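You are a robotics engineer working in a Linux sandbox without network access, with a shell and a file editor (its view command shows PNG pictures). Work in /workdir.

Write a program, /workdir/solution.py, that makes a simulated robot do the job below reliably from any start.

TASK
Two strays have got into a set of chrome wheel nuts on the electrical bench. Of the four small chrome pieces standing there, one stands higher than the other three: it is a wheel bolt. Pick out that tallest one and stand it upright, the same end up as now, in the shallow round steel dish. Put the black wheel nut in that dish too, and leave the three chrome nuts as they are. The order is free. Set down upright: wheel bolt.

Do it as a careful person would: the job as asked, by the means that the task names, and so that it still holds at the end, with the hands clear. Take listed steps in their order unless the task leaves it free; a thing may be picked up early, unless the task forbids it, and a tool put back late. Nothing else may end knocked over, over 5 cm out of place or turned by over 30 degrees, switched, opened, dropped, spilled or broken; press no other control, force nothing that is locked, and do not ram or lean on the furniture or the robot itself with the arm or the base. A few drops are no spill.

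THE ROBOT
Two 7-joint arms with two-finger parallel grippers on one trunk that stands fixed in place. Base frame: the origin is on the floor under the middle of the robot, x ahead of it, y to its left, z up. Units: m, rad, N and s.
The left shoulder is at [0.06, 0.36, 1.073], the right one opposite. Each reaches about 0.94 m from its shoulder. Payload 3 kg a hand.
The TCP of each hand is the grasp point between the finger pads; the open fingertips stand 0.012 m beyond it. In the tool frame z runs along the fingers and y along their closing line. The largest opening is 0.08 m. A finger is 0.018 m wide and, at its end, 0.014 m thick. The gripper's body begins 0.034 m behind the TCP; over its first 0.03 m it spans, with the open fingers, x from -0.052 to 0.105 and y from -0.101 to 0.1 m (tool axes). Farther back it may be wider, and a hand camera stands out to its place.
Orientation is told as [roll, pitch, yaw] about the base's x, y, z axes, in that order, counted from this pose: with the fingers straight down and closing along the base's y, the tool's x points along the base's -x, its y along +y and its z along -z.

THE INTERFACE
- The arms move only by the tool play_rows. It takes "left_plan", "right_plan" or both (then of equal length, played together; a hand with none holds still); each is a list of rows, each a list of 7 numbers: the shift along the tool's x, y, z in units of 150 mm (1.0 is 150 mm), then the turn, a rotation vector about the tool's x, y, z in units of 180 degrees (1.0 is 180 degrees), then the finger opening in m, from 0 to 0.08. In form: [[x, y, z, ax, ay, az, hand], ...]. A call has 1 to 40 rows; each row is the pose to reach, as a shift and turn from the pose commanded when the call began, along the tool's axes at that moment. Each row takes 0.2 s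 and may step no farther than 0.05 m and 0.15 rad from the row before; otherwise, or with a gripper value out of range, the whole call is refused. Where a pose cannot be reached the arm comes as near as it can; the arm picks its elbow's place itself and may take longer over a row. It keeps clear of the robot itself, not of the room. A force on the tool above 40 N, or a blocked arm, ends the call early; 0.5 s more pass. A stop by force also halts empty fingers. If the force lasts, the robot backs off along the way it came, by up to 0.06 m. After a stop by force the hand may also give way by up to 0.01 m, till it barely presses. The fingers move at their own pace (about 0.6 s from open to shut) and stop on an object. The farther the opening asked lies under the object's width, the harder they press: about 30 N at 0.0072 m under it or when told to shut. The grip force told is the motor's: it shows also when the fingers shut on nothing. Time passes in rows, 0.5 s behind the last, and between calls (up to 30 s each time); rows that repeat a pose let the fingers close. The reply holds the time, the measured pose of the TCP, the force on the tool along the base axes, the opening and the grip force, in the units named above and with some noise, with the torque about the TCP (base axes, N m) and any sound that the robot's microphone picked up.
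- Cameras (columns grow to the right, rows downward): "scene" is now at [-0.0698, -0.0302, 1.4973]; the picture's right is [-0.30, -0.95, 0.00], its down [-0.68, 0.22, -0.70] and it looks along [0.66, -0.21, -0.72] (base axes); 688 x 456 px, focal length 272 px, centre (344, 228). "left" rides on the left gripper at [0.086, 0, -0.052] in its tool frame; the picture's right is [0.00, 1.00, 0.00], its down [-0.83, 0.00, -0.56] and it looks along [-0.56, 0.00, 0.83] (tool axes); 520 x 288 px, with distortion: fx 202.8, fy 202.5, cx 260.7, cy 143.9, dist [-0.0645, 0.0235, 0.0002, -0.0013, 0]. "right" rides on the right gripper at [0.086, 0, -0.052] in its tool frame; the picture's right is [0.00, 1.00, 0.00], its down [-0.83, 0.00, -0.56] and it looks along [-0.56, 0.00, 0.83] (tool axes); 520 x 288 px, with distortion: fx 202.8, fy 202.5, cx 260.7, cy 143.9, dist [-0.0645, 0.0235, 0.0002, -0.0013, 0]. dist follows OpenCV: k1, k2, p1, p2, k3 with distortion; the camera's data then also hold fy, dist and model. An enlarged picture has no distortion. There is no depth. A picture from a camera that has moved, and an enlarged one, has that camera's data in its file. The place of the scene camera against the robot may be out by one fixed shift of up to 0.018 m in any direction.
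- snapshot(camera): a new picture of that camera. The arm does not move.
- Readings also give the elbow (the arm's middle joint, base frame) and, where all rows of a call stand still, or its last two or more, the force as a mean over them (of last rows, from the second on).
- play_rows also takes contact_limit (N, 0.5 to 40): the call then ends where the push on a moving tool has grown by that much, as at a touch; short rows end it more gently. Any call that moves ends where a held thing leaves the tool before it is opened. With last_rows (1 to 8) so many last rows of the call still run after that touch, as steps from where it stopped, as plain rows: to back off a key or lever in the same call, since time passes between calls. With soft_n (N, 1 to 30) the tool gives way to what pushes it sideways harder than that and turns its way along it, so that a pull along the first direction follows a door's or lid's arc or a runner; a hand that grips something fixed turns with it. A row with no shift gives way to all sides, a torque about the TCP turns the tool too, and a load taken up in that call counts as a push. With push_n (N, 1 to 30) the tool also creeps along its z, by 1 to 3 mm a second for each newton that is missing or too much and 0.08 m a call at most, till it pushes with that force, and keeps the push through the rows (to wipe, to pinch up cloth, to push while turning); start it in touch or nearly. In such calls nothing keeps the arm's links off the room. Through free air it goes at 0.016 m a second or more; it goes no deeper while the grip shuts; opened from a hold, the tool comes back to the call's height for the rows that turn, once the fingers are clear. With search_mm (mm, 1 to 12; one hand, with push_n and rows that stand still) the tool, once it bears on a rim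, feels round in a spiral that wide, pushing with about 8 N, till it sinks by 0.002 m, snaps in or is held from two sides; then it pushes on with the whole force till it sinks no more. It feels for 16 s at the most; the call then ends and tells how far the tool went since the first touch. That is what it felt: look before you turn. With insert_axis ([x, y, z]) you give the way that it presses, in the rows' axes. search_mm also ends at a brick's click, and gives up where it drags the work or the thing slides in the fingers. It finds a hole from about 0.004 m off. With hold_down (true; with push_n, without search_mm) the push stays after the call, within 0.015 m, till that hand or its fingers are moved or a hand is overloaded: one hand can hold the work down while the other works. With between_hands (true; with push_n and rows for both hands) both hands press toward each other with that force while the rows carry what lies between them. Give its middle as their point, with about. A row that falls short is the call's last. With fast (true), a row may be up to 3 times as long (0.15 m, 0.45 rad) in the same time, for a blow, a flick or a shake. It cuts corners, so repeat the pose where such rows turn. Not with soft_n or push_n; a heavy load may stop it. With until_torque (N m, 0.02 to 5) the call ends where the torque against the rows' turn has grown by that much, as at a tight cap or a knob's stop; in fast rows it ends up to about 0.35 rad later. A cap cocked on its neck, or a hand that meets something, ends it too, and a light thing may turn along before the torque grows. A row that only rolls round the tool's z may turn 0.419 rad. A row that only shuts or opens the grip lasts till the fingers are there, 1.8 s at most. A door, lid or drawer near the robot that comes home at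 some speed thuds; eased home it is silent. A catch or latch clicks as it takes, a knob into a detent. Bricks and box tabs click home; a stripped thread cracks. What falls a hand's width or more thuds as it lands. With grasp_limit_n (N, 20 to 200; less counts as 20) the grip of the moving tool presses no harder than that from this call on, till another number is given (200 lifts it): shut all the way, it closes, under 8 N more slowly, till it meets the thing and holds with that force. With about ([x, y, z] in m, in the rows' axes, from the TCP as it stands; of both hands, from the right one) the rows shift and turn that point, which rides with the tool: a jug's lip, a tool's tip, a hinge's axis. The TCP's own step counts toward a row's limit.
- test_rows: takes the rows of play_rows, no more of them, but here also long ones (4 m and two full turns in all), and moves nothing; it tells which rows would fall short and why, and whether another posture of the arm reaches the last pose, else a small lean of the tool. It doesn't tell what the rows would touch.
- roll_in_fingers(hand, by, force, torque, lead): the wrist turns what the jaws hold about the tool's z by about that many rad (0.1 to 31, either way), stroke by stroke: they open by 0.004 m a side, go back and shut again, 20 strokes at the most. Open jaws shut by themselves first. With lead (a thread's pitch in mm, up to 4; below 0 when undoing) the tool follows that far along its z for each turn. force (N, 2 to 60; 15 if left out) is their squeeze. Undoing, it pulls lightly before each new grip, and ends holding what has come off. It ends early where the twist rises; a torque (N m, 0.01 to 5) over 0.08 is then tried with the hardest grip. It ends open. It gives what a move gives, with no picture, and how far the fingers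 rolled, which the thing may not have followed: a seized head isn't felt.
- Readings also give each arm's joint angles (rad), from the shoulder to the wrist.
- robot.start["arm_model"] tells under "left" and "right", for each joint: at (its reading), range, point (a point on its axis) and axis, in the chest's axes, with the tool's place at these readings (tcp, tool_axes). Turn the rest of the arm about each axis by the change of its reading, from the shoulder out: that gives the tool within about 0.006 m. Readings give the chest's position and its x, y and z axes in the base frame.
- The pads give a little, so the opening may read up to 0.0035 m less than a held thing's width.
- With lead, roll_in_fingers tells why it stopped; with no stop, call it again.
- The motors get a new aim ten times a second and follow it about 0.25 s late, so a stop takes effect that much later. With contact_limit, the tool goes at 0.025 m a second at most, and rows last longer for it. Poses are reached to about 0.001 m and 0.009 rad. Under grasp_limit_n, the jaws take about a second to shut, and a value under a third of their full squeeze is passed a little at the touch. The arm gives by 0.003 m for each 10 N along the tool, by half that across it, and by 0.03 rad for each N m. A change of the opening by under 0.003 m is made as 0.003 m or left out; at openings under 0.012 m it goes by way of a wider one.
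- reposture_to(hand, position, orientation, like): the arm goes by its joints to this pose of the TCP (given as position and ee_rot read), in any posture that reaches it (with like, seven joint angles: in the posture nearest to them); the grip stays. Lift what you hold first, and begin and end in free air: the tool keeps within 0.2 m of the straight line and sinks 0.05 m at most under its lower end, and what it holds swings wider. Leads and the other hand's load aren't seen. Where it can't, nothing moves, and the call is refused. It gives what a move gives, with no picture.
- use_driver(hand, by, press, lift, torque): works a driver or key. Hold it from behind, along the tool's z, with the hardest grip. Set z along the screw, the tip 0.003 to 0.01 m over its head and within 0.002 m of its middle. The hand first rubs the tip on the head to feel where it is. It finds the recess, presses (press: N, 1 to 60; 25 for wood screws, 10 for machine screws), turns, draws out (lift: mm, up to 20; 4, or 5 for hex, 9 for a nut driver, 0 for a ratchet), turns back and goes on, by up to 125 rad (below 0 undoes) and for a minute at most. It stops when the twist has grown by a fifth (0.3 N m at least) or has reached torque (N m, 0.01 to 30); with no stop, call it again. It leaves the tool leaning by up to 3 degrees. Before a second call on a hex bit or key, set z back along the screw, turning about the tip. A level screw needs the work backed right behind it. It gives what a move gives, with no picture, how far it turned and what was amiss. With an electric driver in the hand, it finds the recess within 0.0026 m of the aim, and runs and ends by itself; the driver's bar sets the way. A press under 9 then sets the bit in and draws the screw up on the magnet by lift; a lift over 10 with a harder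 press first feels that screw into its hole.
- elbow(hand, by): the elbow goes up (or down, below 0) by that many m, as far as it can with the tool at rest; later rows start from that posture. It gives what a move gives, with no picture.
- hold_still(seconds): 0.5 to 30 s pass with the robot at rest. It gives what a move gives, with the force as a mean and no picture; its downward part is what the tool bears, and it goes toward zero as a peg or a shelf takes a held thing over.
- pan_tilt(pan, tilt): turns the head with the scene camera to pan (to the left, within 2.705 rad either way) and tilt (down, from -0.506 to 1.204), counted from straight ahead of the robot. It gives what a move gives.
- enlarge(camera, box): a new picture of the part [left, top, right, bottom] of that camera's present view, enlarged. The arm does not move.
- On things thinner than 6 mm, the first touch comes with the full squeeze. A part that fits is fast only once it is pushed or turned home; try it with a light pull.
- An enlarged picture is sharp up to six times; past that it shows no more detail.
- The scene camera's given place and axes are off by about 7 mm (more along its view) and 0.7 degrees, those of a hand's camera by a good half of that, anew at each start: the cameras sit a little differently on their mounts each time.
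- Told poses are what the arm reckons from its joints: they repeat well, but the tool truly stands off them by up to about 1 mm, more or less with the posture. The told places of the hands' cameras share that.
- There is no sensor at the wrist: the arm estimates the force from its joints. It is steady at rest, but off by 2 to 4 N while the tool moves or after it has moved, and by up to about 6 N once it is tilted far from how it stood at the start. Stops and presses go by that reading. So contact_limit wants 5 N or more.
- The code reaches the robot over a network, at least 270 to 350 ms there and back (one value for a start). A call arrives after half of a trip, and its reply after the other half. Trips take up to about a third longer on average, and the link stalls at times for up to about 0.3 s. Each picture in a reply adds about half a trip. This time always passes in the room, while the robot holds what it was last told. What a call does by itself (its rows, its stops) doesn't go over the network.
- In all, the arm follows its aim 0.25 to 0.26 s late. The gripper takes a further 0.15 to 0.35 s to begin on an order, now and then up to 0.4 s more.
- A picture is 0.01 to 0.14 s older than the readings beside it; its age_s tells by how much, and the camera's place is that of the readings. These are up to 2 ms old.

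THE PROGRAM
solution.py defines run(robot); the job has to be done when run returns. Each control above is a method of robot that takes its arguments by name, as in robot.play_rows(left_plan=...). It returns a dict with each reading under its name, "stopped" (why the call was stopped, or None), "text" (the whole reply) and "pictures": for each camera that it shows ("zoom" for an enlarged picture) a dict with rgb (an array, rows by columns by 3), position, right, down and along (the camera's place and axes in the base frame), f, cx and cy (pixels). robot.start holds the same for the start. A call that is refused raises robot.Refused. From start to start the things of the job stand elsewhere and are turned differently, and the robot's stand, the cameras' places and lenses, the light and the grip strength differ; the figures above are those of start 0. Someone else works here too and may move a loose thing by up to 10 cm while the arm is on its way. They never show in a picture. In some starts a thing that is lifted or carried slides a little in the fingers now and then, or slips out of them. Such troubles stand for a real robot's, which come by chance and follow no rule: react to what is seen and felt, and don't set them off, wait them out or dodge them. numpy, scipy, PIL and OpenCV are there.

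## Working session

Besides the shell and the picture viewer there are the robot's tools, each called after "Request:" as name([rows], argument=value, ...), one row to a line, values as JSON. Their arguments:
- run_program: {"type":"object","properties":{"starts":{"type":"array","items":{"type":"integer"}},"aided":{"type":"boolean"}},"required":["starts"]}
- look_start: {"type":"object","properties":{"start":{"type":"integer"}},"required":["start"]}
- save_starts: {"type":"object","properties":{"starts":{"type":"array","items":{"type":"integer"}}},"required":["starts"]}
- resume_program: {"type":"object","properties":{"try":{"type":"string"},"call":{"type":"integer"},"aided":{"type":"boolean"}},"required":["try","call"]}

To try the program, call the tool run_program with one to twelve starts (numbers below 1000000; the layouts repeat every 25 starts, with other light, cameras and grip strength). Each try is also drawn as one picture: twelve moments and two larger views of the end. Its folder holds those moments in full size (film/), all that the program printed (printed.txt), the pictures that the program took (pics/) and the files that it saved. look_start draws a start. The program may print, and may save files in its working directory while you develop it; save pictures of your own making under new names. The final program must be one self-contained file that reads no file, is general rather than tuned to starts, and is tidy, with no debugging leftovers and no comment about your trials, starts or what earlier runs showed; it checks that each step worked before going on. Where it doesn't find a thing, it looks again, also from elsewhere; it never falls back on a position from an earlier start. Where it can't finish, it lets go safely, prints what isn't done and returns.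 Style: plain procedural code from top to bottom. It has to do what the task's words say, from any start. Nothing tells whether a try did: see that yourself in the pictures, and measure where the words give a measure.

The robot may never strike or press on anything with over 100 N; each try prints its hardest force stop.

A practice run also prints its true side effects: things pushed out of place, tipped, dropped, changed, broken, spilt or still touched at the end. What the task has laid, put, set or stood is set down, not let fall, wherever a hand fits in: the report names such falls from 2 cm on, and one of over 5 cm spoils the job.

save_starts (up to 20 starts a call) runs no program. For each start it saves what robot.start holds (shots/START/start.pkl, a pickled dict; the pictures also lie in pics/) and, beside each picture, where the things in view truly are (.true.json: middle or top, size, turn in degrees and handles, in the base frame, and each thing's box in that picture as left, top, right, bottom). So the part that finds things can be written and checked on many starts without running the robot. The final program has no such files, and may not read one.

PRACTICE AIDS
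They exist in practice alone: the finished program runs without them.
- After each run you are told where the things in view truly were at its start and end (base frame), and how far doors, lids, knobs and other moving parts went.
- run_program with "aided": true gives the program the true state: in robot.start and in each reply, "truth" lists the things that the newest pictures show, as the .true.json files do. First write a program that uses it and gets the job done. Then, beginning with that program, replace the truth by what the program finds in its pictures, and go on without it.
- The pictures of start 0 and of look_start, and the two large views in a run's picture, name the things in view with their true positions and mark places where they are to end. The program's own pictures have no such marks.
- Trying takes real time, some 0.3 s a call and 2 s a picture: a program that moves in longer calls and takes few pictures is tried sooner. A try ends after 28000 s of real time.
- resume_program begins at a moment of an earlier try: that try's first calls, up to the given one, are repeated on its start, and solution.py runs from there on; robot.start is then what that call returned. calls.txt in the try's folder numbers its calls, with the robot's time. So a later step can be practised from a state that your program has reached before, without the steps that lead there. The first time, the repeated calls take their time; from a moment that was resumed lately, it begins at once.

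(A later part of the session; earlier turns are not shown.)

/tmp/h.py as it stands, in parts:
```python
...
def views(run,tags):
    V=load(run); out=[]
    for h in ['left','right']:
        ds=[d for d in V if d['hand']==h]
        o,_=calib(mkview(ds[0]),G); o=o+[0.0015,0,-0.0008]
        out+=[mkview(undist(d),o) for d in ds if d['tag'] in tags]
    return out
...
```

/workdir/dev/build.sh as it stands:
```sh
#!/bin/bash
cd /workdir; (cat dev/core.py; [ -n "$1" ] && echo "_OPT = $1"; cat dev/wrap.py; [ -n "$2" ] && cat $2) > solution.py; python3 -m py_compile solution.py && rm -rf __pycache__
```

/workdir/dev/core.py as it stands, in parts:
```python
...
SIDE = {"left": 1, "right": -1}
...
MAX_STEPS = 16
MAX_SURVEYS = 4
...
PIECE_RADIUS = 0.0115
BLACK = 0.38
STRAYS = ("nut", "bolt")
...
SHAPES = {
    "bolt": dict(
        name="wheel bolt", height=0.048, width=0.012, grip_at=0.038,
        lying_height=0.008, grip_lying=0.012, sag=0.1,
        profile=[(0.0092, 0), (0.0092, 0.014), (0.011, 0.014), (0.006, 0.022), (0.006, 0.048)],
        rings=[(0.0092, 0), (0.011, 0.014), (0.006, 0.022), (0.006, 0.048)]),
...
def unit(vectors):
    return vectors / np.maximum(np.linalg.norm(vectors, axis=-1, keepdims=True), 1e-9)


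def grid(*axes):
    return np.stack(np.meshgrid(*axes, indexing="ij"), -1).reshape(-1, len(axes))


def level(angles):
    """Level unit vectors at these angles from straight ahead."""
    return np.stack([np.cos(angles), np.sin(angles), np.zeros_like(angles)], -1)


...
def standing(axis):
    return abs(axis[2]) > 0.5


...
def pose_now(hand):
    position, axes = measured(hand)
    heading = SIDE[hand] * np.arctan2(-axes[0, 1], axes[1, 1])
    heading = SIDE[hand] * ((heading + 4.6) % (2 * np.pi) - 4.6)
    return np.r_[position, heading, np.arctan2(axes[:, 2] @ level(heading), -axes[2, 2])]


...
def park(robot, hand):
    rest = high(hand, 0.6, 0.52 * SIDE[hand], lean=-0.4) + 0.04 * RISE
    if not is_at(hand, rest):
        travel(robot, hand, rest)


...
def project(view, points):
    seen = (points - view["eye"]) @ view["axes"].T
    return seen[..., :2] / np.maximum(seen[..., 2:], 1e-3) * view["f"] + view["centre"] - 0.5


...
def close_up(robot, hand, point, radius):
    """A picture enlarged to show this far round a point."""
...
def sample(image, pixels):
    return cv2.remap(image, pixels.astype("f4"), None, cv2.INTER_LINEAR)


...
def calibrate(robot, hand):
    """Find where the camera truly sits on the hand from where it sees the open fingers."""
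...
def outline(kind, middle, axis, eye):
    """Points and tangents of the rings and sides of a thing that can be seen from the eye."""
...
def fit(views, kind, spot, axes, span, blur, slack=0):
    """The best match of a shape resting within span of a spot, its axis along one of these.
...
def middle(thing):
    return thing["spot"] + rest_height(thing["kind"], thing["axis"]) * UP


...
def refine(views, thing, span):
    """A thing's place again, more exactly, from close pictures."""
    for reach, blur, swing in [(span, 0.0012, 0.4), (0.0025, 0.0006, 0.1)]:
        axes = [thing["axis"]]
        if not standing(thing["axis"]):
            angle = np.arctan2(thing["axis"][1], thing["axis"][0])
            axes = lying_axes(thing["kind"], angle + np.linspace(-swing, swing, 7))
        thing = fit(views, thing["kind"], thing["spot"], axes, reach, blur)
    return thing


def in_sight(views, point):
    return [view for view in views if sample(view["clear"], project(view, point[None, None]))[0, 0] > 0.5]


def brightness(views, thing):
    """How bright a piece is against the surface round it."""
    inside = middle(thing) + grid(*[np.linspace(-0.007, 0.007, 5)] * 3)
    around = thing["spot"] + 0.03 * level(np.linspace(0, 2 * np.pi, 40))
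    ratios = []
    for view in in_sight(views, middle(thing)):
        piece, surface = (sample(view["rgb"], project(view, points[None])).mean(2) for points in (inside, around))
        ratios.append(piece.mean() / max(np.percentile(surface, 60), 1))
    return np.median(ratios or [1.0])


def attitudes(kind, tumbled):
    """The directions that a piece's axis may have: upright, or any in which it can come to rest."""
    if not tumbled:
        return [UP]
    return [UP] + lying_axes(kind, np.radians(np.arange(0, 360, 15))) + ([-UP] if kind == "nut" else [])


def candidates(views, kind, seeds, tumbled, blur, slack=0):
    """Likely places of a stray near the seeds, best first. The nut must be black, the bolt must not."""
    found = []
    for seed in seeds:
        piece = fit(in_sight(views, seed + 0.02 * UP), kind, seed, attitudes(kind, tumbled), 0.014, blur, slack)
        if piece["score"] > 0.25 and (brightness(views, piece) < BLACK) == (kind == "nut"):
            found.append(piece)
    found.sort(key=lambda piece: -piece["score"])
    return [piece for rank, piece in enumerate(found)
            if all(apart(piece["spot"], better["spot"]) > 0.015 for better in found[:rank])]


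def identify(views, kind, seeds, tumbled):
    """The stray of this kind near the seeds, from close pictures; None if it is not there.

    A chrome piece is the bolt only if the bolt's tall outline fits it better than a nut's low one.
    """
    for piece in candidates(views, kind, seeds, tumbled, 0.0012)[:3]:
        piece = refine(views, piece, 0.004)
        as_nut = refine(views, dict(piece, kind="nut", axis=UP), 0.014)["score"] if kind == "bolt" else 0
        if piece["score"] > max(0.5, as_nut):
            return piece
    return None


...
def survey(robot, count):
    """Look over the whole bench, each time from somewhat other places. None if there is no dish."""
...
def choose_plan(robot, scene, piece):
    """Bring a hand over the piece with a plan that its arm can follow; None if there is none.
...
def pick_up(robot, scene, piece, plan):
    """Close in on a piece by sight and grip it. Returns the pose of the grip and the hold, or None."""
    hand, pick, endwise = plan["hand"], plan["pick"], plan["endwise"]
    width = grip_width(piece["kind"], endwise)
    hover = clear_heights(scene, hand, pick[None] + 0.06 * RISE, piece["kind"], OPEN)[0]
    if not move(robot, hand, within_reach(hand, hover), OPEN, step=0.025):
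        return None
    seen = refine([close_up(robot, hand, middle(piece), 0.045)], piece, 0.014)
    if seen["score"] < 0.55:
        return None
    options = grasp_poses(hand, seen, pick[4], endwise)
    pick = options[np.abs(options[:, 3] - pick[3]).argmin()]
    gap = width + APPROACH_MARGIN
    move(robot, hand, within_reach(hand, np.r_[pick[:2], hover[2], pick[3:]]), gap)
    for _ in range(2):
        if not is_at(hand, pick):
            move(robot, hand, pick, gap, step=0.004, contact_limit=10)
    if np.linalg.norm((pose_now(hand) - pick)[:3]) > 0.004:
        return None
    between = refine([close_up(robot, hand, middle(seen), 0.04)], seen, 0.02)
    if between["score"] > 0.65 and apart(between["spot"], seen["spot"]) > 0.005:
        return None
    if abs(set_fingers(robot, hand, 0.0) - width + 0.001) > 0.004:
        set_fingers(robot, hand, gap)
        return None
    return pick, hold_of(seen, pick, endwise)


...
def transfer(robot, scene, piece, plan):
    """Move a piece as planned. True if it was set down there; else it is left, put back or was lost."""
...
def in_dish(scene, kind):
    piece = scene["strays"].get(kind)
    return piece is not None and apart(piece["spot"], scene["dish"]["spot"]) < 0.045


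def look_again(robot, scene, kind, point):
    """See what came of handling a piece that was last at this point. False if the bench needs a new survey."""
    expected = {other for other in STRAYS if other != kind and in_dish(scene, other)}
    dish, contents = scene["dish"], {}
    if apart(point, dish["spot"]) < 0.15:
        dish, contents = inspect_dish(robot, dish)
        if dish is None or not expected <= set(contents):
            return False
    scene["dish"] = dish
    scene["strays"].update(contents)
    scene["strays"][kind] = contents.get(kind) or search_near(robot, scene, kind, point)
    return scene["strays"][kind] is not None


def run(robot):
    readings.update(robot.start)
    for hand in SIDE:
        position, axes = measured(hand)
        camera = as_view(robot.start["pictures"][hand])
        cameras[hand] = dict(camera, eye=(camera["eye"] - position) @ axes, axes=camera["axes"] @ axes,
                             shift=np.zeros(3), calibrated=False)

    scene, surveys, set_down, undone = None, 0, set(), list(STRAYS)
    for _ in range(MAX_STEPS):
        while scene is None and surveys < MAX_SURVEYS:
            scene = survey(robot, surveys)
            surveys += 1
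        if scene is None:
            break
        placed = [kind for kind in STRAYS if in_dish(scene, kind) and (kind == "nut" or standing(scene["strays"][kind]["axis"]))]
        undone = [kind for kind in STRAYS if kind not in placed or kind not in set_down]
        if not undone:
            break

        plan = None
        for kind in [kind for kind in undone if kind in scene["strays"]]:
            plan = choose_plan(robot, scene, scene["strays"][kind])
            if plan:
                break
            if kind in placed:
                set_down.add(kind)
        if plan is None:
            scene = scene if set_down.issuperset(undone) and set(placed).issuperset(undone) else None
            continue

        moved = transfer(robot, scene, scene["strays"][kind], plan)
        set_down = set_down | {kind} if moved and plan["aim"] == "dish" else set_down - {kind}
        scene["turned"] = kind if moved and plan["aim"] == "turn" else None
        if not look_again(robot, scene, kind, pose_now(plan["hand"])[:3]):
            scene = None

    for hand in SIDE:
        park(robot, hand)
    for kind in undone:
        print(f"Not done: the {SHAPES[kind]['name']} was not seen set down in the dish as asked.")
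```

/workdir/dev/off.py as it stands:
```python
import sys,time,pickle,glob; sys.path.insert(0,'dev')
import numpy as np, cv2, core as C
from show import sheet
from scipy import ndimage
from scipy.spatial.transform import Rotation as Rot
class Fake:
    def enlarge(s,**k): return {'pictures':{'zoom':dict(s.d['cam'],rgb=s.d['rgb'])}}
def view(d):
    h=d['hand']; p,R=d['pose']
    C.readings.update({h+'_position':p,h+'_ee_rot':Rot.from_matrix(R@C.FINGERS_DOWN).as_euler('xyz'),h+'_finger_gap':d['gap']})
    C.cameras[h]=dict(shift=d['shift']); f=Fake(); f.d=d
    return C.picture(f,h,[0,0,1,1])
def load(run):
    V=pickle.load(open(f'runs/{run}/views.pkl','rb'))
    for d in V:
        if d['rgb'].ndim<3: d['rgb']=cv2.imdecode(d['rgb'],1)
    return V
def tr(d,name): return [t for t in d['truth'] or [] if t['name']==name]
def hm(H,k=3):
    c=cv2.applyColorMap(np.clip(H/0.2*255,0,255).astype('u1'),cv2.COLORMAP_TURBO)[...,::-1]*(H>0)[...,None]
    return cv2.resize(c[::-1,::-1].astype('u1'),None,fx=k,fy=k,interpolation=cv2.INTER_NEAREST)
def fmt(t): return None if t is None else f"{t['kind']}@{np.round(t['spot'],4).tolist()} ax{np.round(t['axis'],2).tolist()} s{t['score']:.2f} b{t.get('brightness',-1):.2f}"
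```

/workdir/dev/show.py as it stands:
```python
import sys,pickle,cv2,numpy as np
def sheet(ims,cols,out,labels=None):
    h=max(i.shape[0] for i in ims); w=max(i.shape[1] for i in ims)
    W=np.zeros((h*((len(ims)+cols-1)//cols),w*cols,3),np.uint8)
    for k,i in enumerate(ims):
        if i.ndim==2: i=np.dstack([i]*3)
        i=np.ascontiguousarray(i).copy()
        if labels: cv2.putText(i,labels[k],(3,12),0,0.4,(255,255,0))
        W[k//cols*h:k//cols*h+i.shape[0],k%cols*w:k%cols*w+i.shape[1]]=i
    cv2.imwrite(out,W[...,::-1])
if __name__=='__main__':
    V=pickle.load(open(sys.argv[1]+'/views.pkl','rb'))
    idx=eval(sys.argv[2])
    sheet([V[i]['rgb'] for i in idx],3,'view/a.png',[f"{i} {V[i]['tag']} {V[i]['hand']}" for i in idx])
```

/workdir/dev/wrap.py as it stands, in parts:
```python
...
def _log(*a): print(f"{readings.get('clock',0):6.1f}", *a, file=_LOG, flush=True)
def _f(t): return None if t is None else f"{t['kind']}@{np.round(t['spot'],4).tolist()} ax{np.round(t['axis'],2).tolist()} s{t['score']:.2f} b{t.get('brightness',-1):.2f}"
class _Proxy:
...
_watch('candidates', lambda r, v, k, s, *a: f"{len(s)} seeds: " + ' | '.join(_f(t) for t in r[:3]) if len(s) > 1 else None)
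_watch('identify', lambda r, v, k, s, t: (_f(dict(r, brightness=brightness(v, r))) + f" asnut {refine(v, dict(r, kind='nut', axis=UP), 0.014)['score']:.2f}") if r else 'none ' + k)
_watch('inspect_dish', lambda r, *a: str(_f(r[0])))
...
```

```bash
cd /workdir; cat > /tmp/a3.py <<'EOF'
import sys; sys.path.insert(0,'/workdir/dev')
from off import *
def refine(views, thing, span, s1, s2):
    for reach, blur, slack in [(span, 0.0012, s1), (0.0025+0.0007*s2, 0.0006, s2)]:
        thing = C.fit(views, thing["kind"], thing["spot"], [thing['axis']], reach, blur, slack)
    return thing
seen=set()
for r in ['008_start0','008_start1','008_start3','008_start6','010_start0','010_start1']:
    V=load(r); i=0
    while i<len(V)-2:
        if V[i]['tag'] in('confirm','inspect_dish','search_near') and V[i+2]['tag']==V[i]['tag']:
            vs=[view(d) for d in V[i:i+3]]
            for t in V[i+2]['truth']:
                if t['name'] in('wheel bolt','chrome wheel nut','black wheel nut') and t['tilt']<10:
                    sp=np.array(t['centre'][:2]+[t['foot_top_z'][0]])
                    if len(C.in_sight(vs,sp+0.02*C.UP))<3: continue
                    key=(r,V[i]['tag'],t['name'],tuple(sp))
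                    if key in seen: continue
                    seen.add(key)
                    out=[]
                    for s1,s2 in [(0,0),(1,2),(1,3)]:
                        b=refine(vs,dict(kind='bolt',spot=sp,axis=C.UP),0.004,s1,s2); n=refine(vs,dict(kind='nut',spot=sp,axis=C.UP),0.014,s1,s2)
                        e=(b if t['name']=='wheel bolt' else n)['spot']-sp
                        out.append(f"{b['score']:.2f}/{n['score']:.2f} e{1000*np.linalg.norm(e):.1f}")
                    print(t['name'][:7],r[4:],V[i]['tag'][:7],i,sp[2],' | '.join(out))
            i+=3
        else: i+=1
EOF
python3 /tmp/a3.py | sort
```

```text
black w start0 confirm 29 0.86 0.33/0.75 e1.6 | 0.39/0.85 e1.6 | 0.39/0.85 e1.6
black w start0 confirm 39 0.86 0.32/0.79 e0.8 | 0.40/0.86 e0.8 | 0.40/0.86 e0.8
black w start0 confirm 47 0.86 0.35/0.81 e0.8 | 0.40/0.88 e0.8 | 0.43/0.88 e0.8
black w start0 inspect 53 0.874 0.37/0.73 e1.4 | 0.41/0.79 e1.6 | 0.42/0.80 e1.6
black w start0 search_ 36 0.86 0.53/0.95 e1.2 | 0.57/0.98 e1.1 | 0.58/0.98 e1.1
black w start0 search_ 44 0.86 0.48/0.99 e1.0 | 0.55/1.01 e1.0 | 0.56/1.01 e1.0
black w start0 search_ 61 0.874 0.40/0.90 e1.5 | 0.45/0.93 e2.3 | 0.47/0.93 e2.3
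black w start1 confirm 29 0.86 0.31/0.78 e1.5 | 0.41/0.84 e1.5 | 0.42/0.84 e1.5
black w start1 confirm 64 0.86 0.32/0.78 e2.0 | 0.39/0.86 e1.5 | 0.40/0.86 e1.5
black w start1 inspect 58 0.86 0.52/0.82 e1.5 | 0.60/0.90 e3.1 | 0.61/0.91 e3.1
black w start1 inspect 70 0.874 0.26/0.73 e2.0 | 0.33/0.78 e2.0 | 0.36/0.78 e2.0
black w start1 search_ 61 0.86 0.40/0.91 e2.0 | 0.53/0.98 e2.0 | 0.55/0.98 e2.0
black w start3 inspect 85 0.874 0.59/0.74 e0.0 | 0.63/0.81 e0.0 | 0.64/0.81 e0.0
chrome  start0 search_ 44 0.86 0.35/0.76 e2.0 | 0.38/0.76 e2.0 | 0.39/0.76 e2.0
chrome  start0 search_ 61 0.86 0.28/0.64 e2.3 | 0.35/0.71 e1.5 | 0.37/0.71 e2.2
chrome  start1 confirm 32 0.86 0.32/0.54 e2.4 | 0.38/0.64 e1.4 | 0.40/0.64 e2.3
chrome  start1 confirm 35 0.86 0.28/0.57 e1.6 | 0.36/0.61 e1.6 | 0.36/0.61 e1.6
chrome  start1 confirm 41 0.86 0.25/0.44 e1.9 | 0.34/0.56 e2.0 | 0.37/0.57 e2.0
chrome  start1 inspect 26 0.86 0.34/0.61 e2.0 | 0.41/0.65 e2.0 | 0.42/0.66 e2.0
chrome  start1 inspect 26 0.86 0.38/0.58 e1.6 | 0.44/0.62 e1.6 | 0.45/0.62 e1.6
chrome  start1 search_ 61 0.86 0.34/0.68 e2.8 | 0.36/0.69 e2.8 | 0.37/0.69 e2.8
wheel b start0 confirm 32 0.86 0.57/0.39 e1.6 | 0.65/0.40 e1.5 | 0.65/0.40 e1.5
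wheel b start0 confirm 64 0.86 0.61/0.38 e1.6 | 0.69/0.41 e1.5 | 0.69/0.41 e1.5
wheel b start0 inspect 177 0.874 0.55/0.28 e0.8 | 0.62/0.36 e0.6 | 0.63/0.38 e0.6
wheel b start0 inspect 374 0.874 0.58/0.38 e0.0 | 0.65/0.43 e0.0 | 0.66/0.44 e0.0
wheel b start0 inspect 70 0.874 0.49/0.32 e0.8 | 0.62/0.37 e0.8 | 0.62/0.39 e0.8
wheel b start0 search_ 36 0.86 0.57/0.37 e2.5 | 0.61/0.40 e2.3 | 0.61/0.42 e2.3
wheel b start0 search_ 61 0.86 0.51/0.44 e1.3 | 0.58/0.49 e1.3 | 0.58/0.49 e1.3
wheel b start1 confirm 32 0.86 0.38/0.24 e2.5 | 0.66/0.37 e1.5 | 0.67/0.38 e1.6
```

```bash
cd /workdir; python3 - <<'EOF'
import re
s=open('dev/core.py').read()
s=s.replace('''    for reach, blur, swing in [(span, 0.0012, 0.4), (0.0025, 0.0006, 0.1)]:
        axes = [thing["axis"]]''','''    for reach, blur, swing, slack in [(span, 0.0012, 0.4, 1), (0.004, 0.0006, 0.1, 2)]:
        axes = [thing["axis"]]''')
s=s.replace('''        thing = fit(views, thing["kind"], thing["spot"], axes, reach, blur)
    return thing''','''        thing = fit(views, thing["kind"], thing["spot"], axes, reach, blur, slack * (len(views) > 1))
    return thing''')
open('dev/core.py','w').write(s)
EOF
cat > /tmp/a4.py <<'EOF'
import sys; sys.path.insert(0,'/workdir/dev')
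from off import *
def draw(v,t,col=(255,0,0),k=1):
    im=v['rgb'].copy()
    p,_=C.outline(t['kind'],C.middle(t),t['axis'],v['eye'])
    for q in C.project(v,p): cv2.circle(im,(int(round(q[0])),int(round(q[1]))),0,col,-1)
    return im
V=load('010_start1'); ims=[]
for i,sp in [(44,[0.8465,0.6265,0.86]),(47,[0.7918,0.6282,0.86]),(41,None)]:
    vs=[view(d) for d in V[i:i+3]]
    if sp is None: ims+= [v['rgb'] for v in vs]; continue
    c=C.candidates(vs,'bolt',[np.array(sp)],True,0.0012)
    b=C.refine(vs,c[0],0.004); print(fmt(c[0]),fmt(b),C.refine(vs,dict(b,kind='nut',axis=C.UP),0.014)['score'])
    ims+=[draw(v,b) for v in vs]
for r in ['007_start28','007_start31','007_start37']:
    W=pickle.load(open(f'runs/{r}/views.pkl','rb'))
    ims+=[d['rgb'] for d in W if d['tag']=='lyingz'][:1]
sheet(ims,3,'view/a.png')
EOF
python3 /tmp/a4.py
```

```text
bolt@[0.8395, 0.6251, 0.86] ax[-0.0, -1.0, -0.1] s0.35 b-1.00 bolt@[0.8408, 0.6244, 0.86] ax[0.13, -0.99, -0.1] s0.38 b-1.00 0.24589655764083873
bolt@[0.789, 0.624, 0.86] ax[-0.0, -1.0, -0.1] s0.38 b-1.00 bolt@[0.7883, 0.624, 0.86] ax[0.03, -0.99, -0.1] s0.41 b-1.00 0.2647474621583016
```

View /workdir/view/a.png

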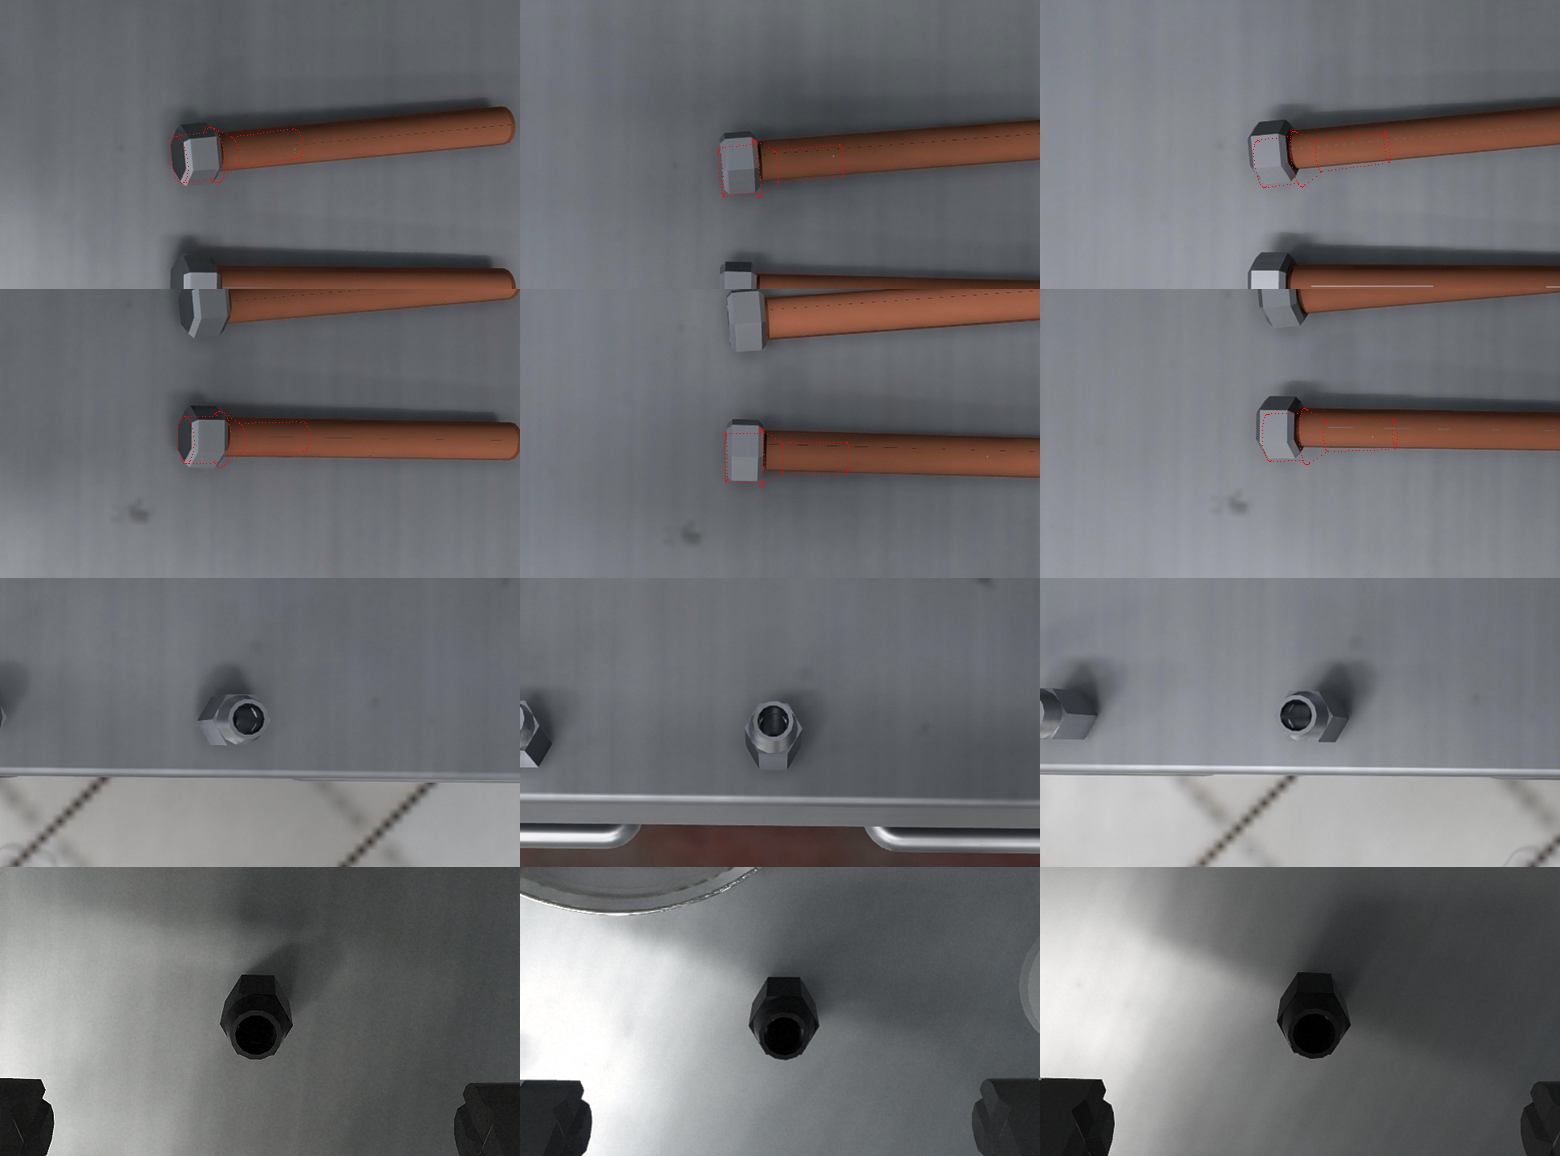

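```bash
cd /workdir; python3 - <<'EOF'
s=open('dev/core.py').read()
old=s[s.index('def brightness(views, thing):'):s.index('def attitudes(')]
new='''def shade(views, thing):
    """How bright a piece is against the surface round it, in red, green and blue."""
    inside = middle(thing) + grid(*[np.linspace(-0.007, 0.007, 5)] * 3)
    around = thing["spot"] + 0.03 * level(np.linspace(0, 2 * np.pi, 40))
    ratios = []
    for view in in_sight(views, middle(thing)):
        piece, surface = (sample(view["rgb"], project(view, points[None]))[0] for points in (inside, around))
        ratios.append(piece.mean(0) / np.maximum(np.percentile(surface, 60, axis=0), 1))
    return np.median(ratios or [np.ones(3)], axis=0)


def right_colour(views, piece):
    """The nut must be black, the bolt a bright grey."""
    ratios = shade(views, piece)
    if piece["kind"] == "nut":
        return ratios.mean() < BLACK
    return ratios.mean() > BLACK and np.ptp(ratios) < 0.45 * ratios.mean()


'''
s=s.replace(old,new)
s=s.replace('''    """Likely places of a stray near the seeds, best first. The nut must be black, the bolt must not."""''','''    """Likely places of a stray near the seeds, best first."""''')
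s=s.replace('''(brightness(views, piece) < BLACK) == (kind == "nut"):''','''right_colour(views, piece):''')
s=s.replace('''if piece["score"] > max(0.5, as_nut):''','''if piece["score"] > max(0.46, as_nut):''')
s=s.replace('''    seen = refine([close_up(robot, hand, middle(piece), 0.045)], piece, 0.014)
    if seen["score"] < 0.55:
        return None
''','''    view = close_up(robot, hand, middle(piece), 0.045)
    seen = refine([view], piece, 0.014)
    if seen["score"] < 0.48:
        return None
    # The flatter the view, the less it tells of how far away the piece is.
    ahead = unit(middle(seen) - view["eye"]) * [1, 1, 0]
    seen["spot"] = seen["spot"] + ahead * (ahead @ ahead) * ((piece["spot"] - seen["spot"]) @ ahead)
''')
old=s[s.index('    scene, surveys, set_down, undone = None'):]
new='''    scene, surveys, set_down, undone = None, 0, set(), list(STRAYS)
    for steps_left in range(MAX_STEPS, -1, -1):
        while scene is None and surveys < MAX_SURVEYS:
            scene = survey(robot, surveys)
            surveys += 1
        if scene is None:
            break
        undone = [kind for kind in STRAYS if not (in_place(scene, kind) and kind in set_down)]
        if not undone or not steps_left:
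            break

        for kind in undone:
            plan = kind in scene["strays"] and choose_plan(robot, scene, scene["strays"][kind])
            if plan or in_place(scene, kind):
                break
        if plan:
            moved = transfer(robot, scene, scene["strays"][kind], plan)
            set_down = set_down | {kind} if moved and plan["aim"] == "dish" else set_down - {kind}
            scene["turned"] = kind if moved and plan["aim"] == "turn" else None
            if not look_again(robot, scene, kind, pose_now(plan["hand"])[:3]):
                scene = None
        elif in_place(scene, kind):
            print(f"The {SHAPES[kind]['name']} fell into the dish, where no hand fits in to set it down again.")
            set_down.add(kind)
        else:
            scene = None

    for hand in SIDE:
        park(robot, hand)
    for kind in undone:
        print(f"Not done: the {SHAPES[kind]['name']} was not seen set down in the dish as asked.")
'''
s=s.replace(old,new)
s=s.replace('''def look_again(robot''','''def in_place(scene, kind):
    return in_dish(scene, kind) and (kind == "nut" or standing(scene["strays"][kind]["axis"]))


def look_again(robot''')
open('dev/core.py','w').write(s)
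w=open('dev/wrap.py').read()
w=w.replace("(_f(dict(r, brightness=brightness(v, r))) +","(_f(r) + f' shade {np.round(shade(v, r), 2).tolist()}' +")
w=w.replace(" b{t.get('brightness',-1):.2f}","")
open('dev/wrap.py','w').write(w)
EOF
sed -i "s/ b{t.get('brightness',-1):.2f}//" dev/off.py
cat > /tmp/a5.py <<'EOF'
import sys; sys.path.insert(0,'/workdir/dev')
from off import *
for r in ['008_start0','008_start1','008_start3','008_start6','010_start0','010_start1']:
    V=load(r)
    if r<'010': V=V[:26]
    S=[view(d) for d in V[:26] if d['tag']=='survey'][1::3]
    for t in V[1]['truth']:
        if t['name'] in('wheel bolt','black wheel nut','rusty long bolt'):
            sp=np.array(t['centre'][:2]+[0.86]); 
            if t['name'][0]=='r': sp[1]+=0.042
            print(r,t['name'],np.round(C.shade(S,dict(kind='nut' if 'nut' in t['name'] else 'bolt',spot=sp,axis=C.UP if t['tilt']==0 else np.array([0,-1.,0]))),2))
V=load('010_start1')
for i,sp,ax in [(44,[0.8408,0.6244,0.86],[0,-1,0]),(47,[0.7883,0.624,0.86],[0,-1,0]),(32,[0.729,0.293,0.86],[0,0,1])]:
    print(np.round(C.shade([view(d) for d in V[i:i+3]],dict(kind='bolt',spot=np.array(sp),axis=np.array(ax,float))),2))
EOF
python3 /tmp/a5.py
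```

```text
008_start0 wheel bolt [0.75 0.73 0.7 ]
008_start0 black wheel nut [0.22 0.21 0.22]
008_start0 rusty long bolt [0.73 0.5  0.39]
008_start0 rusty long bolt [0.74 0.49 0.36]
008_start1 wheel bolt [0.8  0.79 0.76]
008_start1 black wheel nut [0.21 0.21 0.22]
008_start1 rusty long bolt [1.01 0.75 0.62]
008_start1 rusty long bolt [1.09 0.7  0.53]
008_start3 wheel bolt [0.96 0.95 0.91]
008_start3 black wheel nut [0.32 0.31 0.31]
008_start3 rusty long bolt [0.58 0.4  0.31]
008_start3 rusty long bolt [0.71 0.48 0.37]
008_start6 wheel bolt [0.93 0.88 0.82]
008_start6 black wheel nut [0.23 0.23 0.23]
008_start6 rusty long bolt [1. 1. 1.]
008_start6 rusty long bolt [1. 1. 1.]
010_start0 wheel bolt [0.7  0.68 0.67]
010_start0 black wheel nut [0.23 0.23 0.23]
010_start0 rusty long bolt [0.97 0.67 0.52]
010_start0 rusty long bolt [1.05 0.69 0.52]
010_start1 wheel bolt [0.74 0.72 0.71]
010_start1 black wheel nut [0.24 0.24 0.25]
010_start1 rusty long bolt [0.98 0.71 0.57]
010_start1 rusty long bolt [1.02 0.67 0.51]
[0.93 0.62 0.48]
[0.93 0.63 0.48]
[0.92 0.89 0.85]
```

```bash
cd /workdir; sed -i 's/np.ptp(ratios) < 0.45 \* ratios.mean()/np.ptp(ratios) < 0.33 * ratios.mean()/' dev/core.py; cat > /tmp/a6.py <<'EOF'
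import sys; sys.path.insert(0,'/workdir/dev')
from off import *
import collections
res=collections.defaultdict(list)
for r in ['008_start0','008_start1','008_start3','008_start6','010_start0','010_start1']:
    V=load(r); i=0
    S=[view(d) for d in V[:26] if d['tag']=='survey'][1::3]
    groups=[('survey',S,V[1]['truth']+V[20]['truth'])]
    while i<min(len(V),200)-2:
        if V[i]['tag'] in('confirm','inspect_dish','search_near') and V[i+2]['tag']==V[i]['tag']:
            groups.append((V[i]['tag'],[view(d) for d in V[i:i+3]],V[i+2]['truth'])); i+=3
        else: i+=1
    for tag,vs,T in groups:
        for t in T:
            if t['name'] in('wheel bolt','chrome wheel nut','black wheel nut') and t['tilt']<10:
                sp=np.array(t['centre'][:2]+[t['foot_top_z'][0]])
                if len(C.in_sight(vs,sp+0.02*C.UP))<2: continue
                res[t['name'],tag,sp[2]>0.87].append(round(float(C.shade(vs,dict(kind='nut' if 'nut' in t['name'] else 'bolt',spot=sp,axis=C.UP)).mean()),2))
for k in sorted(res): print(k,sorted(set(res[k])))
EOF
python3 /tmp/a6.py
```

```text
('black wheel nut', 'confirm', np.False_) [0.23, 0.24, 0.25]
('black wheel nut', 'inspect_dish', np.False_) [0.22]
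('black wheel nut', 'inspect_dish', np.True_) [0.19, 0.2, 0.21, 0.22, 0.23]
('black wheel nut', 'search_near', np.False_) [0.23, 0.25]
('black wheel nut', 'search_near', np.True_) [0.19]
('black wheel nut', 'survey', np.False_) [0.21, 0.22, 0.23, 0.24, 0.31]
('chrome wheel nut', 'confirm', np.False_) [0.67, 0.69, 0.7, 0.71, 0.72, 0.74]
('chrome wheel nut', 'inspect_dish', np.False_) [0.53, 0.55, 0.56, 0.58, 0.59, 0.61, 0.62, 0.63]
('chrome wheel nut', 'search_near', np.False_) [0.54, 0.55, 0.61]
('chrome wheel nut', 'survey', np.False_) [0.55, 0.56, 0.59, 0.6, 0.61, 0.62, 0.63, 0.64, 0.65, 0.67, 0.68, 0.69, 0.76]
('wheel bolt', 'confirm', np.False_) [0.78, 0.86, 0.87, 0.88, 0.89]
('wheel bolt', 'inspect_dish', np.True_) [0.71, 0.72]
('wheel bolt', 'search_near', np.False_) [0.62, 0.71]
('wheel bolt', 'survey', np.False_) [0.69, 0.72, 0.73, 0.78, 0.87, 0.94]
```

```bash
cd /workdir; sed -i 's/^BLACK = 0.38/BLACK = 0.4/' dev/core.py; cat > dev/brief.sh <<'EOF'
#!/bin/bash
for d in "$@"; do echo "=== $d"; grep -E "survey|choose_plan|truth [0-9]{2,}|left the tool|transfer|lower|pick_up NONE|look_again False|REFUSED|TEST|Error|search_near|calibrate.*False|END|FORCE|above|block" $d/log.txt | sed -E 's/ ax\[0.0, 0.0, 1.0\]//g; s/ \[[0-9.]+s v([0-9]+)\]/ v\1/; s/STOP stopped in //; s/; the commanded.*//; s/ short 0.0 end 0.0//' | cut -c1-${W:-190}; done
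EOF
chmod +x dev/brief.sh; dev/build.sh "{'set':{'MAX_STEPS':9,'MAX_SURVEYS':2}}"
```

```text
(no output)
```

Request:
run_program(starts=[26,2,3,4,5,6], aided=true)

```text
start 26: the program ran to its end; ended at 521 s after 294 calls; force stops 0; side effects: wheel bolt tipped; picture: runs/011_start26/film.png
truly, at the start (base frame, m): wheel bolt middle [0.729, 0.293, 0.884], turned -117.0 degrees; top dish top [0.753, -0.17, 0.874], turned -148.0 degrees; black wheel nut middle [0.72, -0.328, 0.875], turned 143.0 degrees; chrome wheel nut middle [0.713, 0.15, 0.875], turned 0.0 degrees; chrome wheel nut middle [0.713, 0.25, 0.875], turned 0.0 degrees; chrome wheel nut middle [0.713, -0.05, 0.875], turned 0.0 degrees; sooty spark plug middle [0.89, 0.15, 0.907], turned 0.0 degrees; new spark plug middle [0.89, 0.095, 0.907], turned 0.0 degrees; sooty spark plug middle [0.89, 0.205, 0.907], turned 0.0 degrees; steel parts dish middle [0.753, -0.17, 0.885], turned -148.0 degrees; spark plug stand middle [0.89, 0.15, 0.871], turned -90.0 degrees
truly, at the end (base frame, m): wheel bolt middle [0.72, 0.163, 0.868], turned 36.0 degrees; top dish top [0.753, -0.17, 0.874], turned -148.0 degrees; black wheel nut middle [0.764, -0.168, 0.889], turned 119.0 degrees; rusty long bolt middle [0.79, 0.585, 0.87], turned -90.0 degrees; rusty long bolt middle [0.847, 0.585, 0.87], turned -84.0 degrees; chrome wheel nut middle [0.713, 0.25, 0.875], turned 0.0 degrees; red charger clip middle [0.885, -0.62, 0.871], turned -90.0 degrees
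truly, parts that move: blast guard turns from 0 (shut) to 100 (open) degrees: -0 at the start, -0 to -0 on the way, -0 at the end; grinder stop key slides from 0 (shut) to 4 (open) mm: -0 at the start, -0 to -0 on the way, -0 at the end; grinder wheels turns from 0 (shut) to 360 (open) degrees: 0 at the start, 0 to 0 on the way, 0 at the end; grinder start key slides from 0 (shut) to 4 (open) mm: -0 at the start, -0 to -0 on the way, -0 at the end; fluid tester probe slides from 0 (shut) to 70 (open) mm: 0 at the start, 0 to 0 on the way, 0 at the end; fluid test key slides from 0 (shut) to 4 (open) mm: -0 at the start, -0 to -0 on the way, -0 at the end; bulbs drawer slides from 0 (shut) to 374 (open) mm: 0 at the start, 0 to 0 on the way, 0 at the end; hand tools drawer slides from 0 (shut) to 374 (open) mm: 0 at the start, 0 to 0 on the way, 0 at the end
Not done: the wheel bolt was not seen set down in the dish as asked.

start 2: the program ran to its end; ended at 234 s after 148 calls; force stops 0; side effects: none; picture: runs/011_start2/film.png
truly, at the start (base frame, m): wheel bolt middle [0.77, 0.198, 0.884], turned 113.0 degrees; top dish top [0.77, 0.015, 0.874], turned 92.0 degrees; black wheel nut middle [0.736, -0.1, 0.875], turned 0.0 degrees; chrome wheel nut middle [0.677, 0.3, 0.875], turned 0.0 degrees; chrome wheel nut middle [0.677, 0.2, 0.875], turned 0.0 degrees; sooty spark plug middle [0.84, 0.255, 0.907], turned 0.0 degrees; sooty spark plug middle [0.84, 0.2, 0.907], turned 0.0 degrees; new spark plug middle [0.84, 0.145, 0.907], turned 0.0 degrees; spark plug stand middle [0.84, 0.2, 0.871], turned -90.0 degrees; chrome wheel nut middle [0.677, 0.0, 0.875], turned 0.0 degrees; degreaser dab can middle [0.89, 0.41, 0.897], turned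 -90.0 degrees; steel parts dish middle [0.77, 0.015, 0.885], turned 92.0 degrees
truly, at the end (base frame, m): wheel bolt middle [0.746, 0.015, 0.898], turned 120.0 degrees; top dish top [0.77, 0.015, 0.874], turned 92.0 degrees; black wheel nut middle [0.781, 0.015, 0.889], turned 42.0 degrees; rusty long bolt middle [0.74, 0.635, 0.87], turned -90.0 degrees; chrome wheel nut middle [0.677, 0.3, 0.875], turned 0.0 degrees; rusty long bolt middle [0.797, 0.635, 0.87], turned -84.0 degrees; red charger clip middle [0.835, -0.57, 0.871], turned -90.0 degrees; motorcycle battery middle [0.84, -0.7, 0.919], turned -90.0 degrees; degreaser dab can middle [0.89, 0.41, 0.897], turned -90.0 degrees; grinder stop key middle [0.933, 0.605, 0.905], slid to -0.0 (shut 0.0, open 0.004); chrome wheel nut middle [0.677, 0.2, 0.875], turned 0.0 degrees
truly, parts that move: blast guard turns from 0 (shut) to 100 (open) degrees: -0 at the start, -0 to -0 on the way, -0 at the end; plug blast key slides from 0 (shut) to 4 (open) mm: -0 at the start, -0 to -0 on the way, -0 at the end; grinder stop key slides from 0 (shut) to 4 (open) mm: -0 at the start, -0 to -0 on the way, -0 at the end; grinder wheels turns from 0 (shut) to 360 (open) degrees: 0 at the start, 0 to 0 on the way, 0 at the end; plug spark key slides from 0 (shut) to 4 (open) mm: -0 at the start, -0 to -0 on the way, -0 at the end; fluid tester probe slides from 0 (shut) to 70 (open) mm: 0 at the start, 0 to 0 on the way, 0 at the end; fluid test key slides from 0 (shut) to 4 (open) mm: -0 at the start, -0 to -0 on the way, -0 at the end; bulbs drawer slides from 0 (shut) to 374 (open) mm: 0 at the start, 0 to 0 on the way, 0 at the end

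start 3: the program ran to its end; ended at 371 s after 201 calls; force stops 0; side effects: none; picture: runs/011_start3/film.png
truly, at the start (base frame, m): wheel bolt middle [0.764, 0.062, 0.884], turned -74.0 degrees; top dish top [0.914, -0.03, 0.874], turned 86.0 degrees; black wheel nut middle [0.683, -0.303, 0.875], turned -19.0 degrees; chrome wheel nut middle [0.699, 0.3, 0.875], turned 0.0 degrees; chrome wheel nut middle [0.699, 0.2, 0.875], turned 0.0 degrees; sooty spark plug middle [0.79, 0.255, 0.907], turned 0.0 degrees; sooty spark plug middle [0.79, 0.2, 0.907], turned 0.0 degrees; new spark plug middle [0.79, 0.145, 0.907], turned 0.0 degrees; spark plug stand middle [0.79, 0.2, 0.871], turned -90.0 degrees; brake fluid sample jar middle [0.81, -0.27, 0.915], turned -90.0 degrees; degreaser dab can middle [0.84, 0.41, 0.897], turned -90.0 degrees; blast guard middle [0.959, 0.28, 0.997], turned to -0.0 degrees (shut 0.0, open 100.0); chrome wheel nut middle [0.699, 0.0, 0.875], turned 0.0 degrees; sample cup middle [0.79, -0.15, 0.89], turned 0.0 degrees; red charger clip middle [0.785, -0.57, 0.871], turned -90.0 degrees; fluid tester probe middle [0.98, -0.15, 1.042], slid to 0.0 (shut 0.0, open 0.07)
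truly, at the end (base frame, m): wheel bolt middle [0.892, -0.017, 0.898], turned -50.0 degrees; top dish top [0.913, -0.03, 0.874], turned 87.0 degrees; black wheel nut middle [0.906, -0.037, 0.889], turned 12.0 degrees; rusty long bolt middle [0.69, 0.635, 0.87], turned -90.0 degrees; red charger clip middle [0.785, -0.57, 0.871], turned -90.0 degrees; rusty long bolt middle [0.747, 0.635, 0.87], turned -84.0 degrees; motorcycle battery middle [0.79, -0.7, 0.919], turned -90.0 degrees; degreaser dab can middle [0.84, 0.41, 0.897], turned -90.0 degrees; chrome wheel nut middle [0.699, 0.3, 0.875], turned 0.0 degrees; grinder stop key middle [0.883, 0.605, 0.905], slid to -0.0 (shut 0.0, open 0.004); grinder start key middle [0.883, 0.655, 0.905], slid to -0.0 (shut 0.0, open 0.004); grinder wheels middle [0.97, 0.63, 1.01], turned to 0.0 degrees (shut 0.0, open 360.0); brake fluid sample jar middle [0.81, -0.27, 0.915], turned -90.0 degrees; sooty spark plug middle [0.79, 0.255, 0.907], turned 0.0 degrees
truly, parts that move: blast guard turns from 0 (shut) to 100 (open) degrees: -0 at the start, -0 to -0 on the way, -0 at the end; fluid tester probe slides from 0 (shut) to 70 (open) mm: 0 at the start, 0 to 0 on the way, 0 at the end; grinder wheels turns from 0 (shut) to 360 (open) degrees: 0 at the start, 0 to 0 on the way, 0 at the end; grinder stop key slides from 0 (shut) to 4 (open) mm: -0 at the start, -0 to -0 on the way, -0 at the end; grinder start key slides from 0 (shut) to 4 (open) mm: -0 at the start, -0 to -0 on the way, -0 at the end; plug spark key slides from 0 (shut) to 4 (open) mm: -0 at the start, -0 to -0 on the way, -0 at the end; fluid test key slides from 0 (shut) to 4 (open) mm: -0 at the start, -0 to -0 on the way, -0 at the end; bulbs drawer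 slides from 0 (shut) to 374 (open) mm: 0 at the start, 0 to 0 on the way, 0 at the end

start 4: the program ran to its end; ended at 235 s after 141 calls; force stops 0; side effects: none; picture: runs/011_start4/film.png
truly, at the start (base frame, m): wheel bolt middle [0.76, 0.273, 0.884], turned -48.0 degrees; top dish top [0.821, -0.027, 0.874], turned 17.0 degrees; black wheel nut middle [0.763, 0.122, 0.875], turned -175.0 degrees; chrome wheel nut middle [0.7, 0.3, 0.875], turned 0.0 degrees; chrome wheel nut middle [0.7, 0.0, 0.875], turned 0.0 degrees; chrome wheel nut middle [0.7, 0.2, 0.875], turned 0.0 degrees
truly, at the end (base frame, m): wheel bolt middle [0.797, -0.027, 0.898], turned -51.0 degrees; top dish top [0.821, -0.027, 0.874], turned 17.0 degrees; black wheel nut middle [0.831, -0.026, 0.889], turned 175.0 degrees; rusty long bolt middle [0.79, 0.635, 0.87], turned -90.0 degrees; chrome wheel nut middle [0.7, 0.3, 0.875], turned 0.0 degrees; rusty long bolt middle [0.847, 0.635, 0.87], turned -84.0 degrees; red charger clip middle [0.885, -0.57, 0.871], turned -90.0 degrees; motorcycle battery middle [0.89, -0.7, 0.919], turned -90.0 degrees
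truly, parts that move: blast guard turns from 0 (shut) to 100 (open) degrees: -0 at the start, -0 to -0 on the way, -0 at the end; grinder stop key slides from 0 (shut) to 4 (open) mm: -0 at the start, -0 to -0 on the way, -0 at the end; plug blast key slides from 0 (shut) to 4 (open) mm: -0 at the start, -0 to -0 on the way, -0 at the end; grinder wheels turns from 0 (shut) to 360 (open) degrees: 0 at the start, 0 to 0 on the way, 0 at the end; plug spark key slides from 0 (shut) to 4 (open) mm: -0 at the start, -0 to -0 on the way, -0 at the end; fluid tester probe slides from 0 (shut) to 70 (open) mm: 0 at the start, 0 to 0 on the way, 0 at the end; fluid test key slides from 0 (shut) to 4 (open) mm: -0 at the start, -0 to -0 on the way, -0 at the end; bulbs drawer slides from 0 (shut) to 374 (open) mm: 0 at the start, 0 to 0 on the way, 0 at the end

start 5: the program ran to its end; ended at 310 s after 175 calls; force stops 0; side effects: none; picture: runs/011_start5/film.png
truly, at the start (base frame, m): wheel bolt middle [0.644, -0.071, 0.884], turned 150.0 degrees; top dish top [0.763, -0.037, 0.874], turned -4.0 degrees; black wheel nut middle [0.612, -0.297, 0.875], turned 144.0 degrees; chrome wheel nut middle [0.67, 0.17, 0.875], turned 0.0 degrees; brake fluid sample jar middle [0.81, -0.27, 0.915], turned -90.0 degrees; chrome wheel nut middle [0.67, -0.03, 0.875], turned 0.0 degrees; sample cup middle [0.79, -0.15, 0.89], turned 0.0 degrees; new spark plug middle [0.79, 0.145, 0.907], turned 0.0 degrees; chrome wheel nut middle [0.67, 0.27, 0.875], turned 0.0 degrees; sooty spark plug middle [0.79, 0.2, 0.907], turned 0.0 degrees; sooty spark plug middle [0.79, 0.255, 0.907], turned 0.0 degrees; steel parts dish middle [0.763, -0.037, 0.885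], turned -4.0 degrees; spark plug stand middle [0.79, 0.2, 0.871], turned -90.0 degrees
truly, at the end (base frame, m): wheel bolt middle [0.74, -0.038, 0.898], turned 90.0 degrees; top dish top [0.763, -0.037, 0.874], turned -4.0 degrees; black wheel nut middle [0.774, -0.038, 0.889], turned 140.0 degrees; rusty long bolt middle [0.69, 0.635, 0.87], turned -90.0 degrees; red charger clip middle [0.785, -0.57, 0.871], turned -90.0 degrees; rusty long bolt middle [0.747, 0.635, 0.87], turned -84.0 degrees; motorcycle battery middle [0.79, -0.7, 0.919], turned -90.0 degrees; degreaser dab can middle [0.84, 0.41, 0.897], turned -90.0 degrees; chrome wheel nut middle [0.67, 0.27, 0.875], turned 0.0 degrees; grinder stop key middle [0.883, 0.605, 0.905], slid to -0.0 (shut 0.0, open 0.004); grinder start key middle [0.883, 0.655, 0.905], slid to -0.0 (shut 0.0, open 0.004); grinder wheels middle [0.97, 0.63, 1.01], turned to 0.0 degrees (shut 0.0, open 360.0); brake fluid sample jar middle [0.81, -0.27, 0.915], turned -90.0 degrees; sooty spark plug middle [0.79, 0.255, 0.907], turned 0.0 degrees
truly, parts that move: blast guard turns from 0 (shut) to 100 (open) degrees: -0 at the start, -0 to -0 on the way, -0 at the end; plug blast key slides from 0 (shut) to 4 (open) mm: -0 at the start, -0 to -0 on the way, -0 at the end; grinder wheels turns from 0 (shut) to 360 (open) degrees: 0 at the start, 0 to 0 on the way, 0 at the end; grinder stop key slides from 0 (shut) to 4 (open) mm: -0 at the start, -0 to -0 on the way, -0 at the end; plug spark key slides from 0 (shut) to 4 (open) mm: -0 at the start, -0 to -0 on the way, -0 at the end; fluid tester probe slides from 0 (shut) to 70 (open) mm: 0 at the start, 0 to 0 on the way, 0 at the end; grinder start key slides from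 0 (shut) to 4 (open) mm: -0 at the start, -0 to -0 on the way, -0 at the end; bulbs drawer slides from 0 (shut) to 374 (open) mm: 0 at the start, 0 to 0 on the way, 0 at the end

start 6: the program ran to its end; ended at 286 s after 166 calls; force stops 0; side effects: none; picture: runs/011_start6/film.png
truly, at the start (base frame, m): wheel bolt middle [0.811, 0.227, 0.884], turned -38.0 degrees; top dish top [0.916, 0.073, 0.874], turned 43.0 degrees; black wheel nut middle [0.796, -0.045, 0.875], turned 168.0 degrees; brake fluid sample jar middle [0.91, -0.22, 0.915], turned -90.0 degrees; sample cup middle [0.89, -0.1, 0.89], turned 0.0 degrees; chrome wheel nut middle [0.77, 0.292, 0.875], turned 0.0 degrees; chrome wheel nut middle [0.77, 0.392, 0.875], turned 0.0 degrees; chrome wheel nut middle [0.77, 0.092, 0.875], turned 0.0 degrees
truly, at the end (base frame, m): wheel bolt middle [0.892, 0.072, 0.898], turned -66.0 degrees; top dish top [0.916, 0.073, 0.874], turned 43.0 degrees; black wheel nut middle [0.924, 0.075, 0.889], turned 172.0 degrees; chrome wheel nut middle [0.77, 0.392, 0.875], turned 0.0 degrees; rusty long bolt middle [0.79, 0.685, 0.87], turned -90.0 degrees; motorcycle battery middle [0.89, -0.65, 0.919], turned -90.0 degrees; chrome wheel nut middle [0.77, 0.292, 0.875], turned 0.0 degrees; red charger clip middle [0.885, -0.52, 0.871], turned -90.0 degrees; rusty long bolt middle [0.847, 0.685, 0.87], turned -84.0 degrees; degreaser dab can middle [0.94, 0.46, 0.897], turned -90.0 degrees
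truly, parts that move: blast guard turns from 0 (shut) to 100 (open) degrees: -0 at the start, -0 to -0 on the way, -0 at the end; grinder stop key slides from 0 (shut) to 4 (open) mm: -0 at the start, -0 to -0 on the way, -0 at the end; plug spark key slides from 0 (shut) to 4 (open) mm: -0 at the start, -0 to -0 on the way, -0 at the end; fluid tester probe slides from 0 (shut) to 70 (open) mm: 0 at the start, 0 to 0 on the way, 0 at the end; fluid test key slides from 0 (shut) to 4 (open) mm: -0 at the start, -0 to -0 on the way, -0 at the end; bulbs drawer slides from 0 (shut) to 374 (open) mm: 0 at the start, 0 to 0 on the way, 0 at the end; spark plugs drawer slides from 0 (shut) to 374 (open) mm: 0 at the start, 0 to 0 on the way, 0 at the end
```

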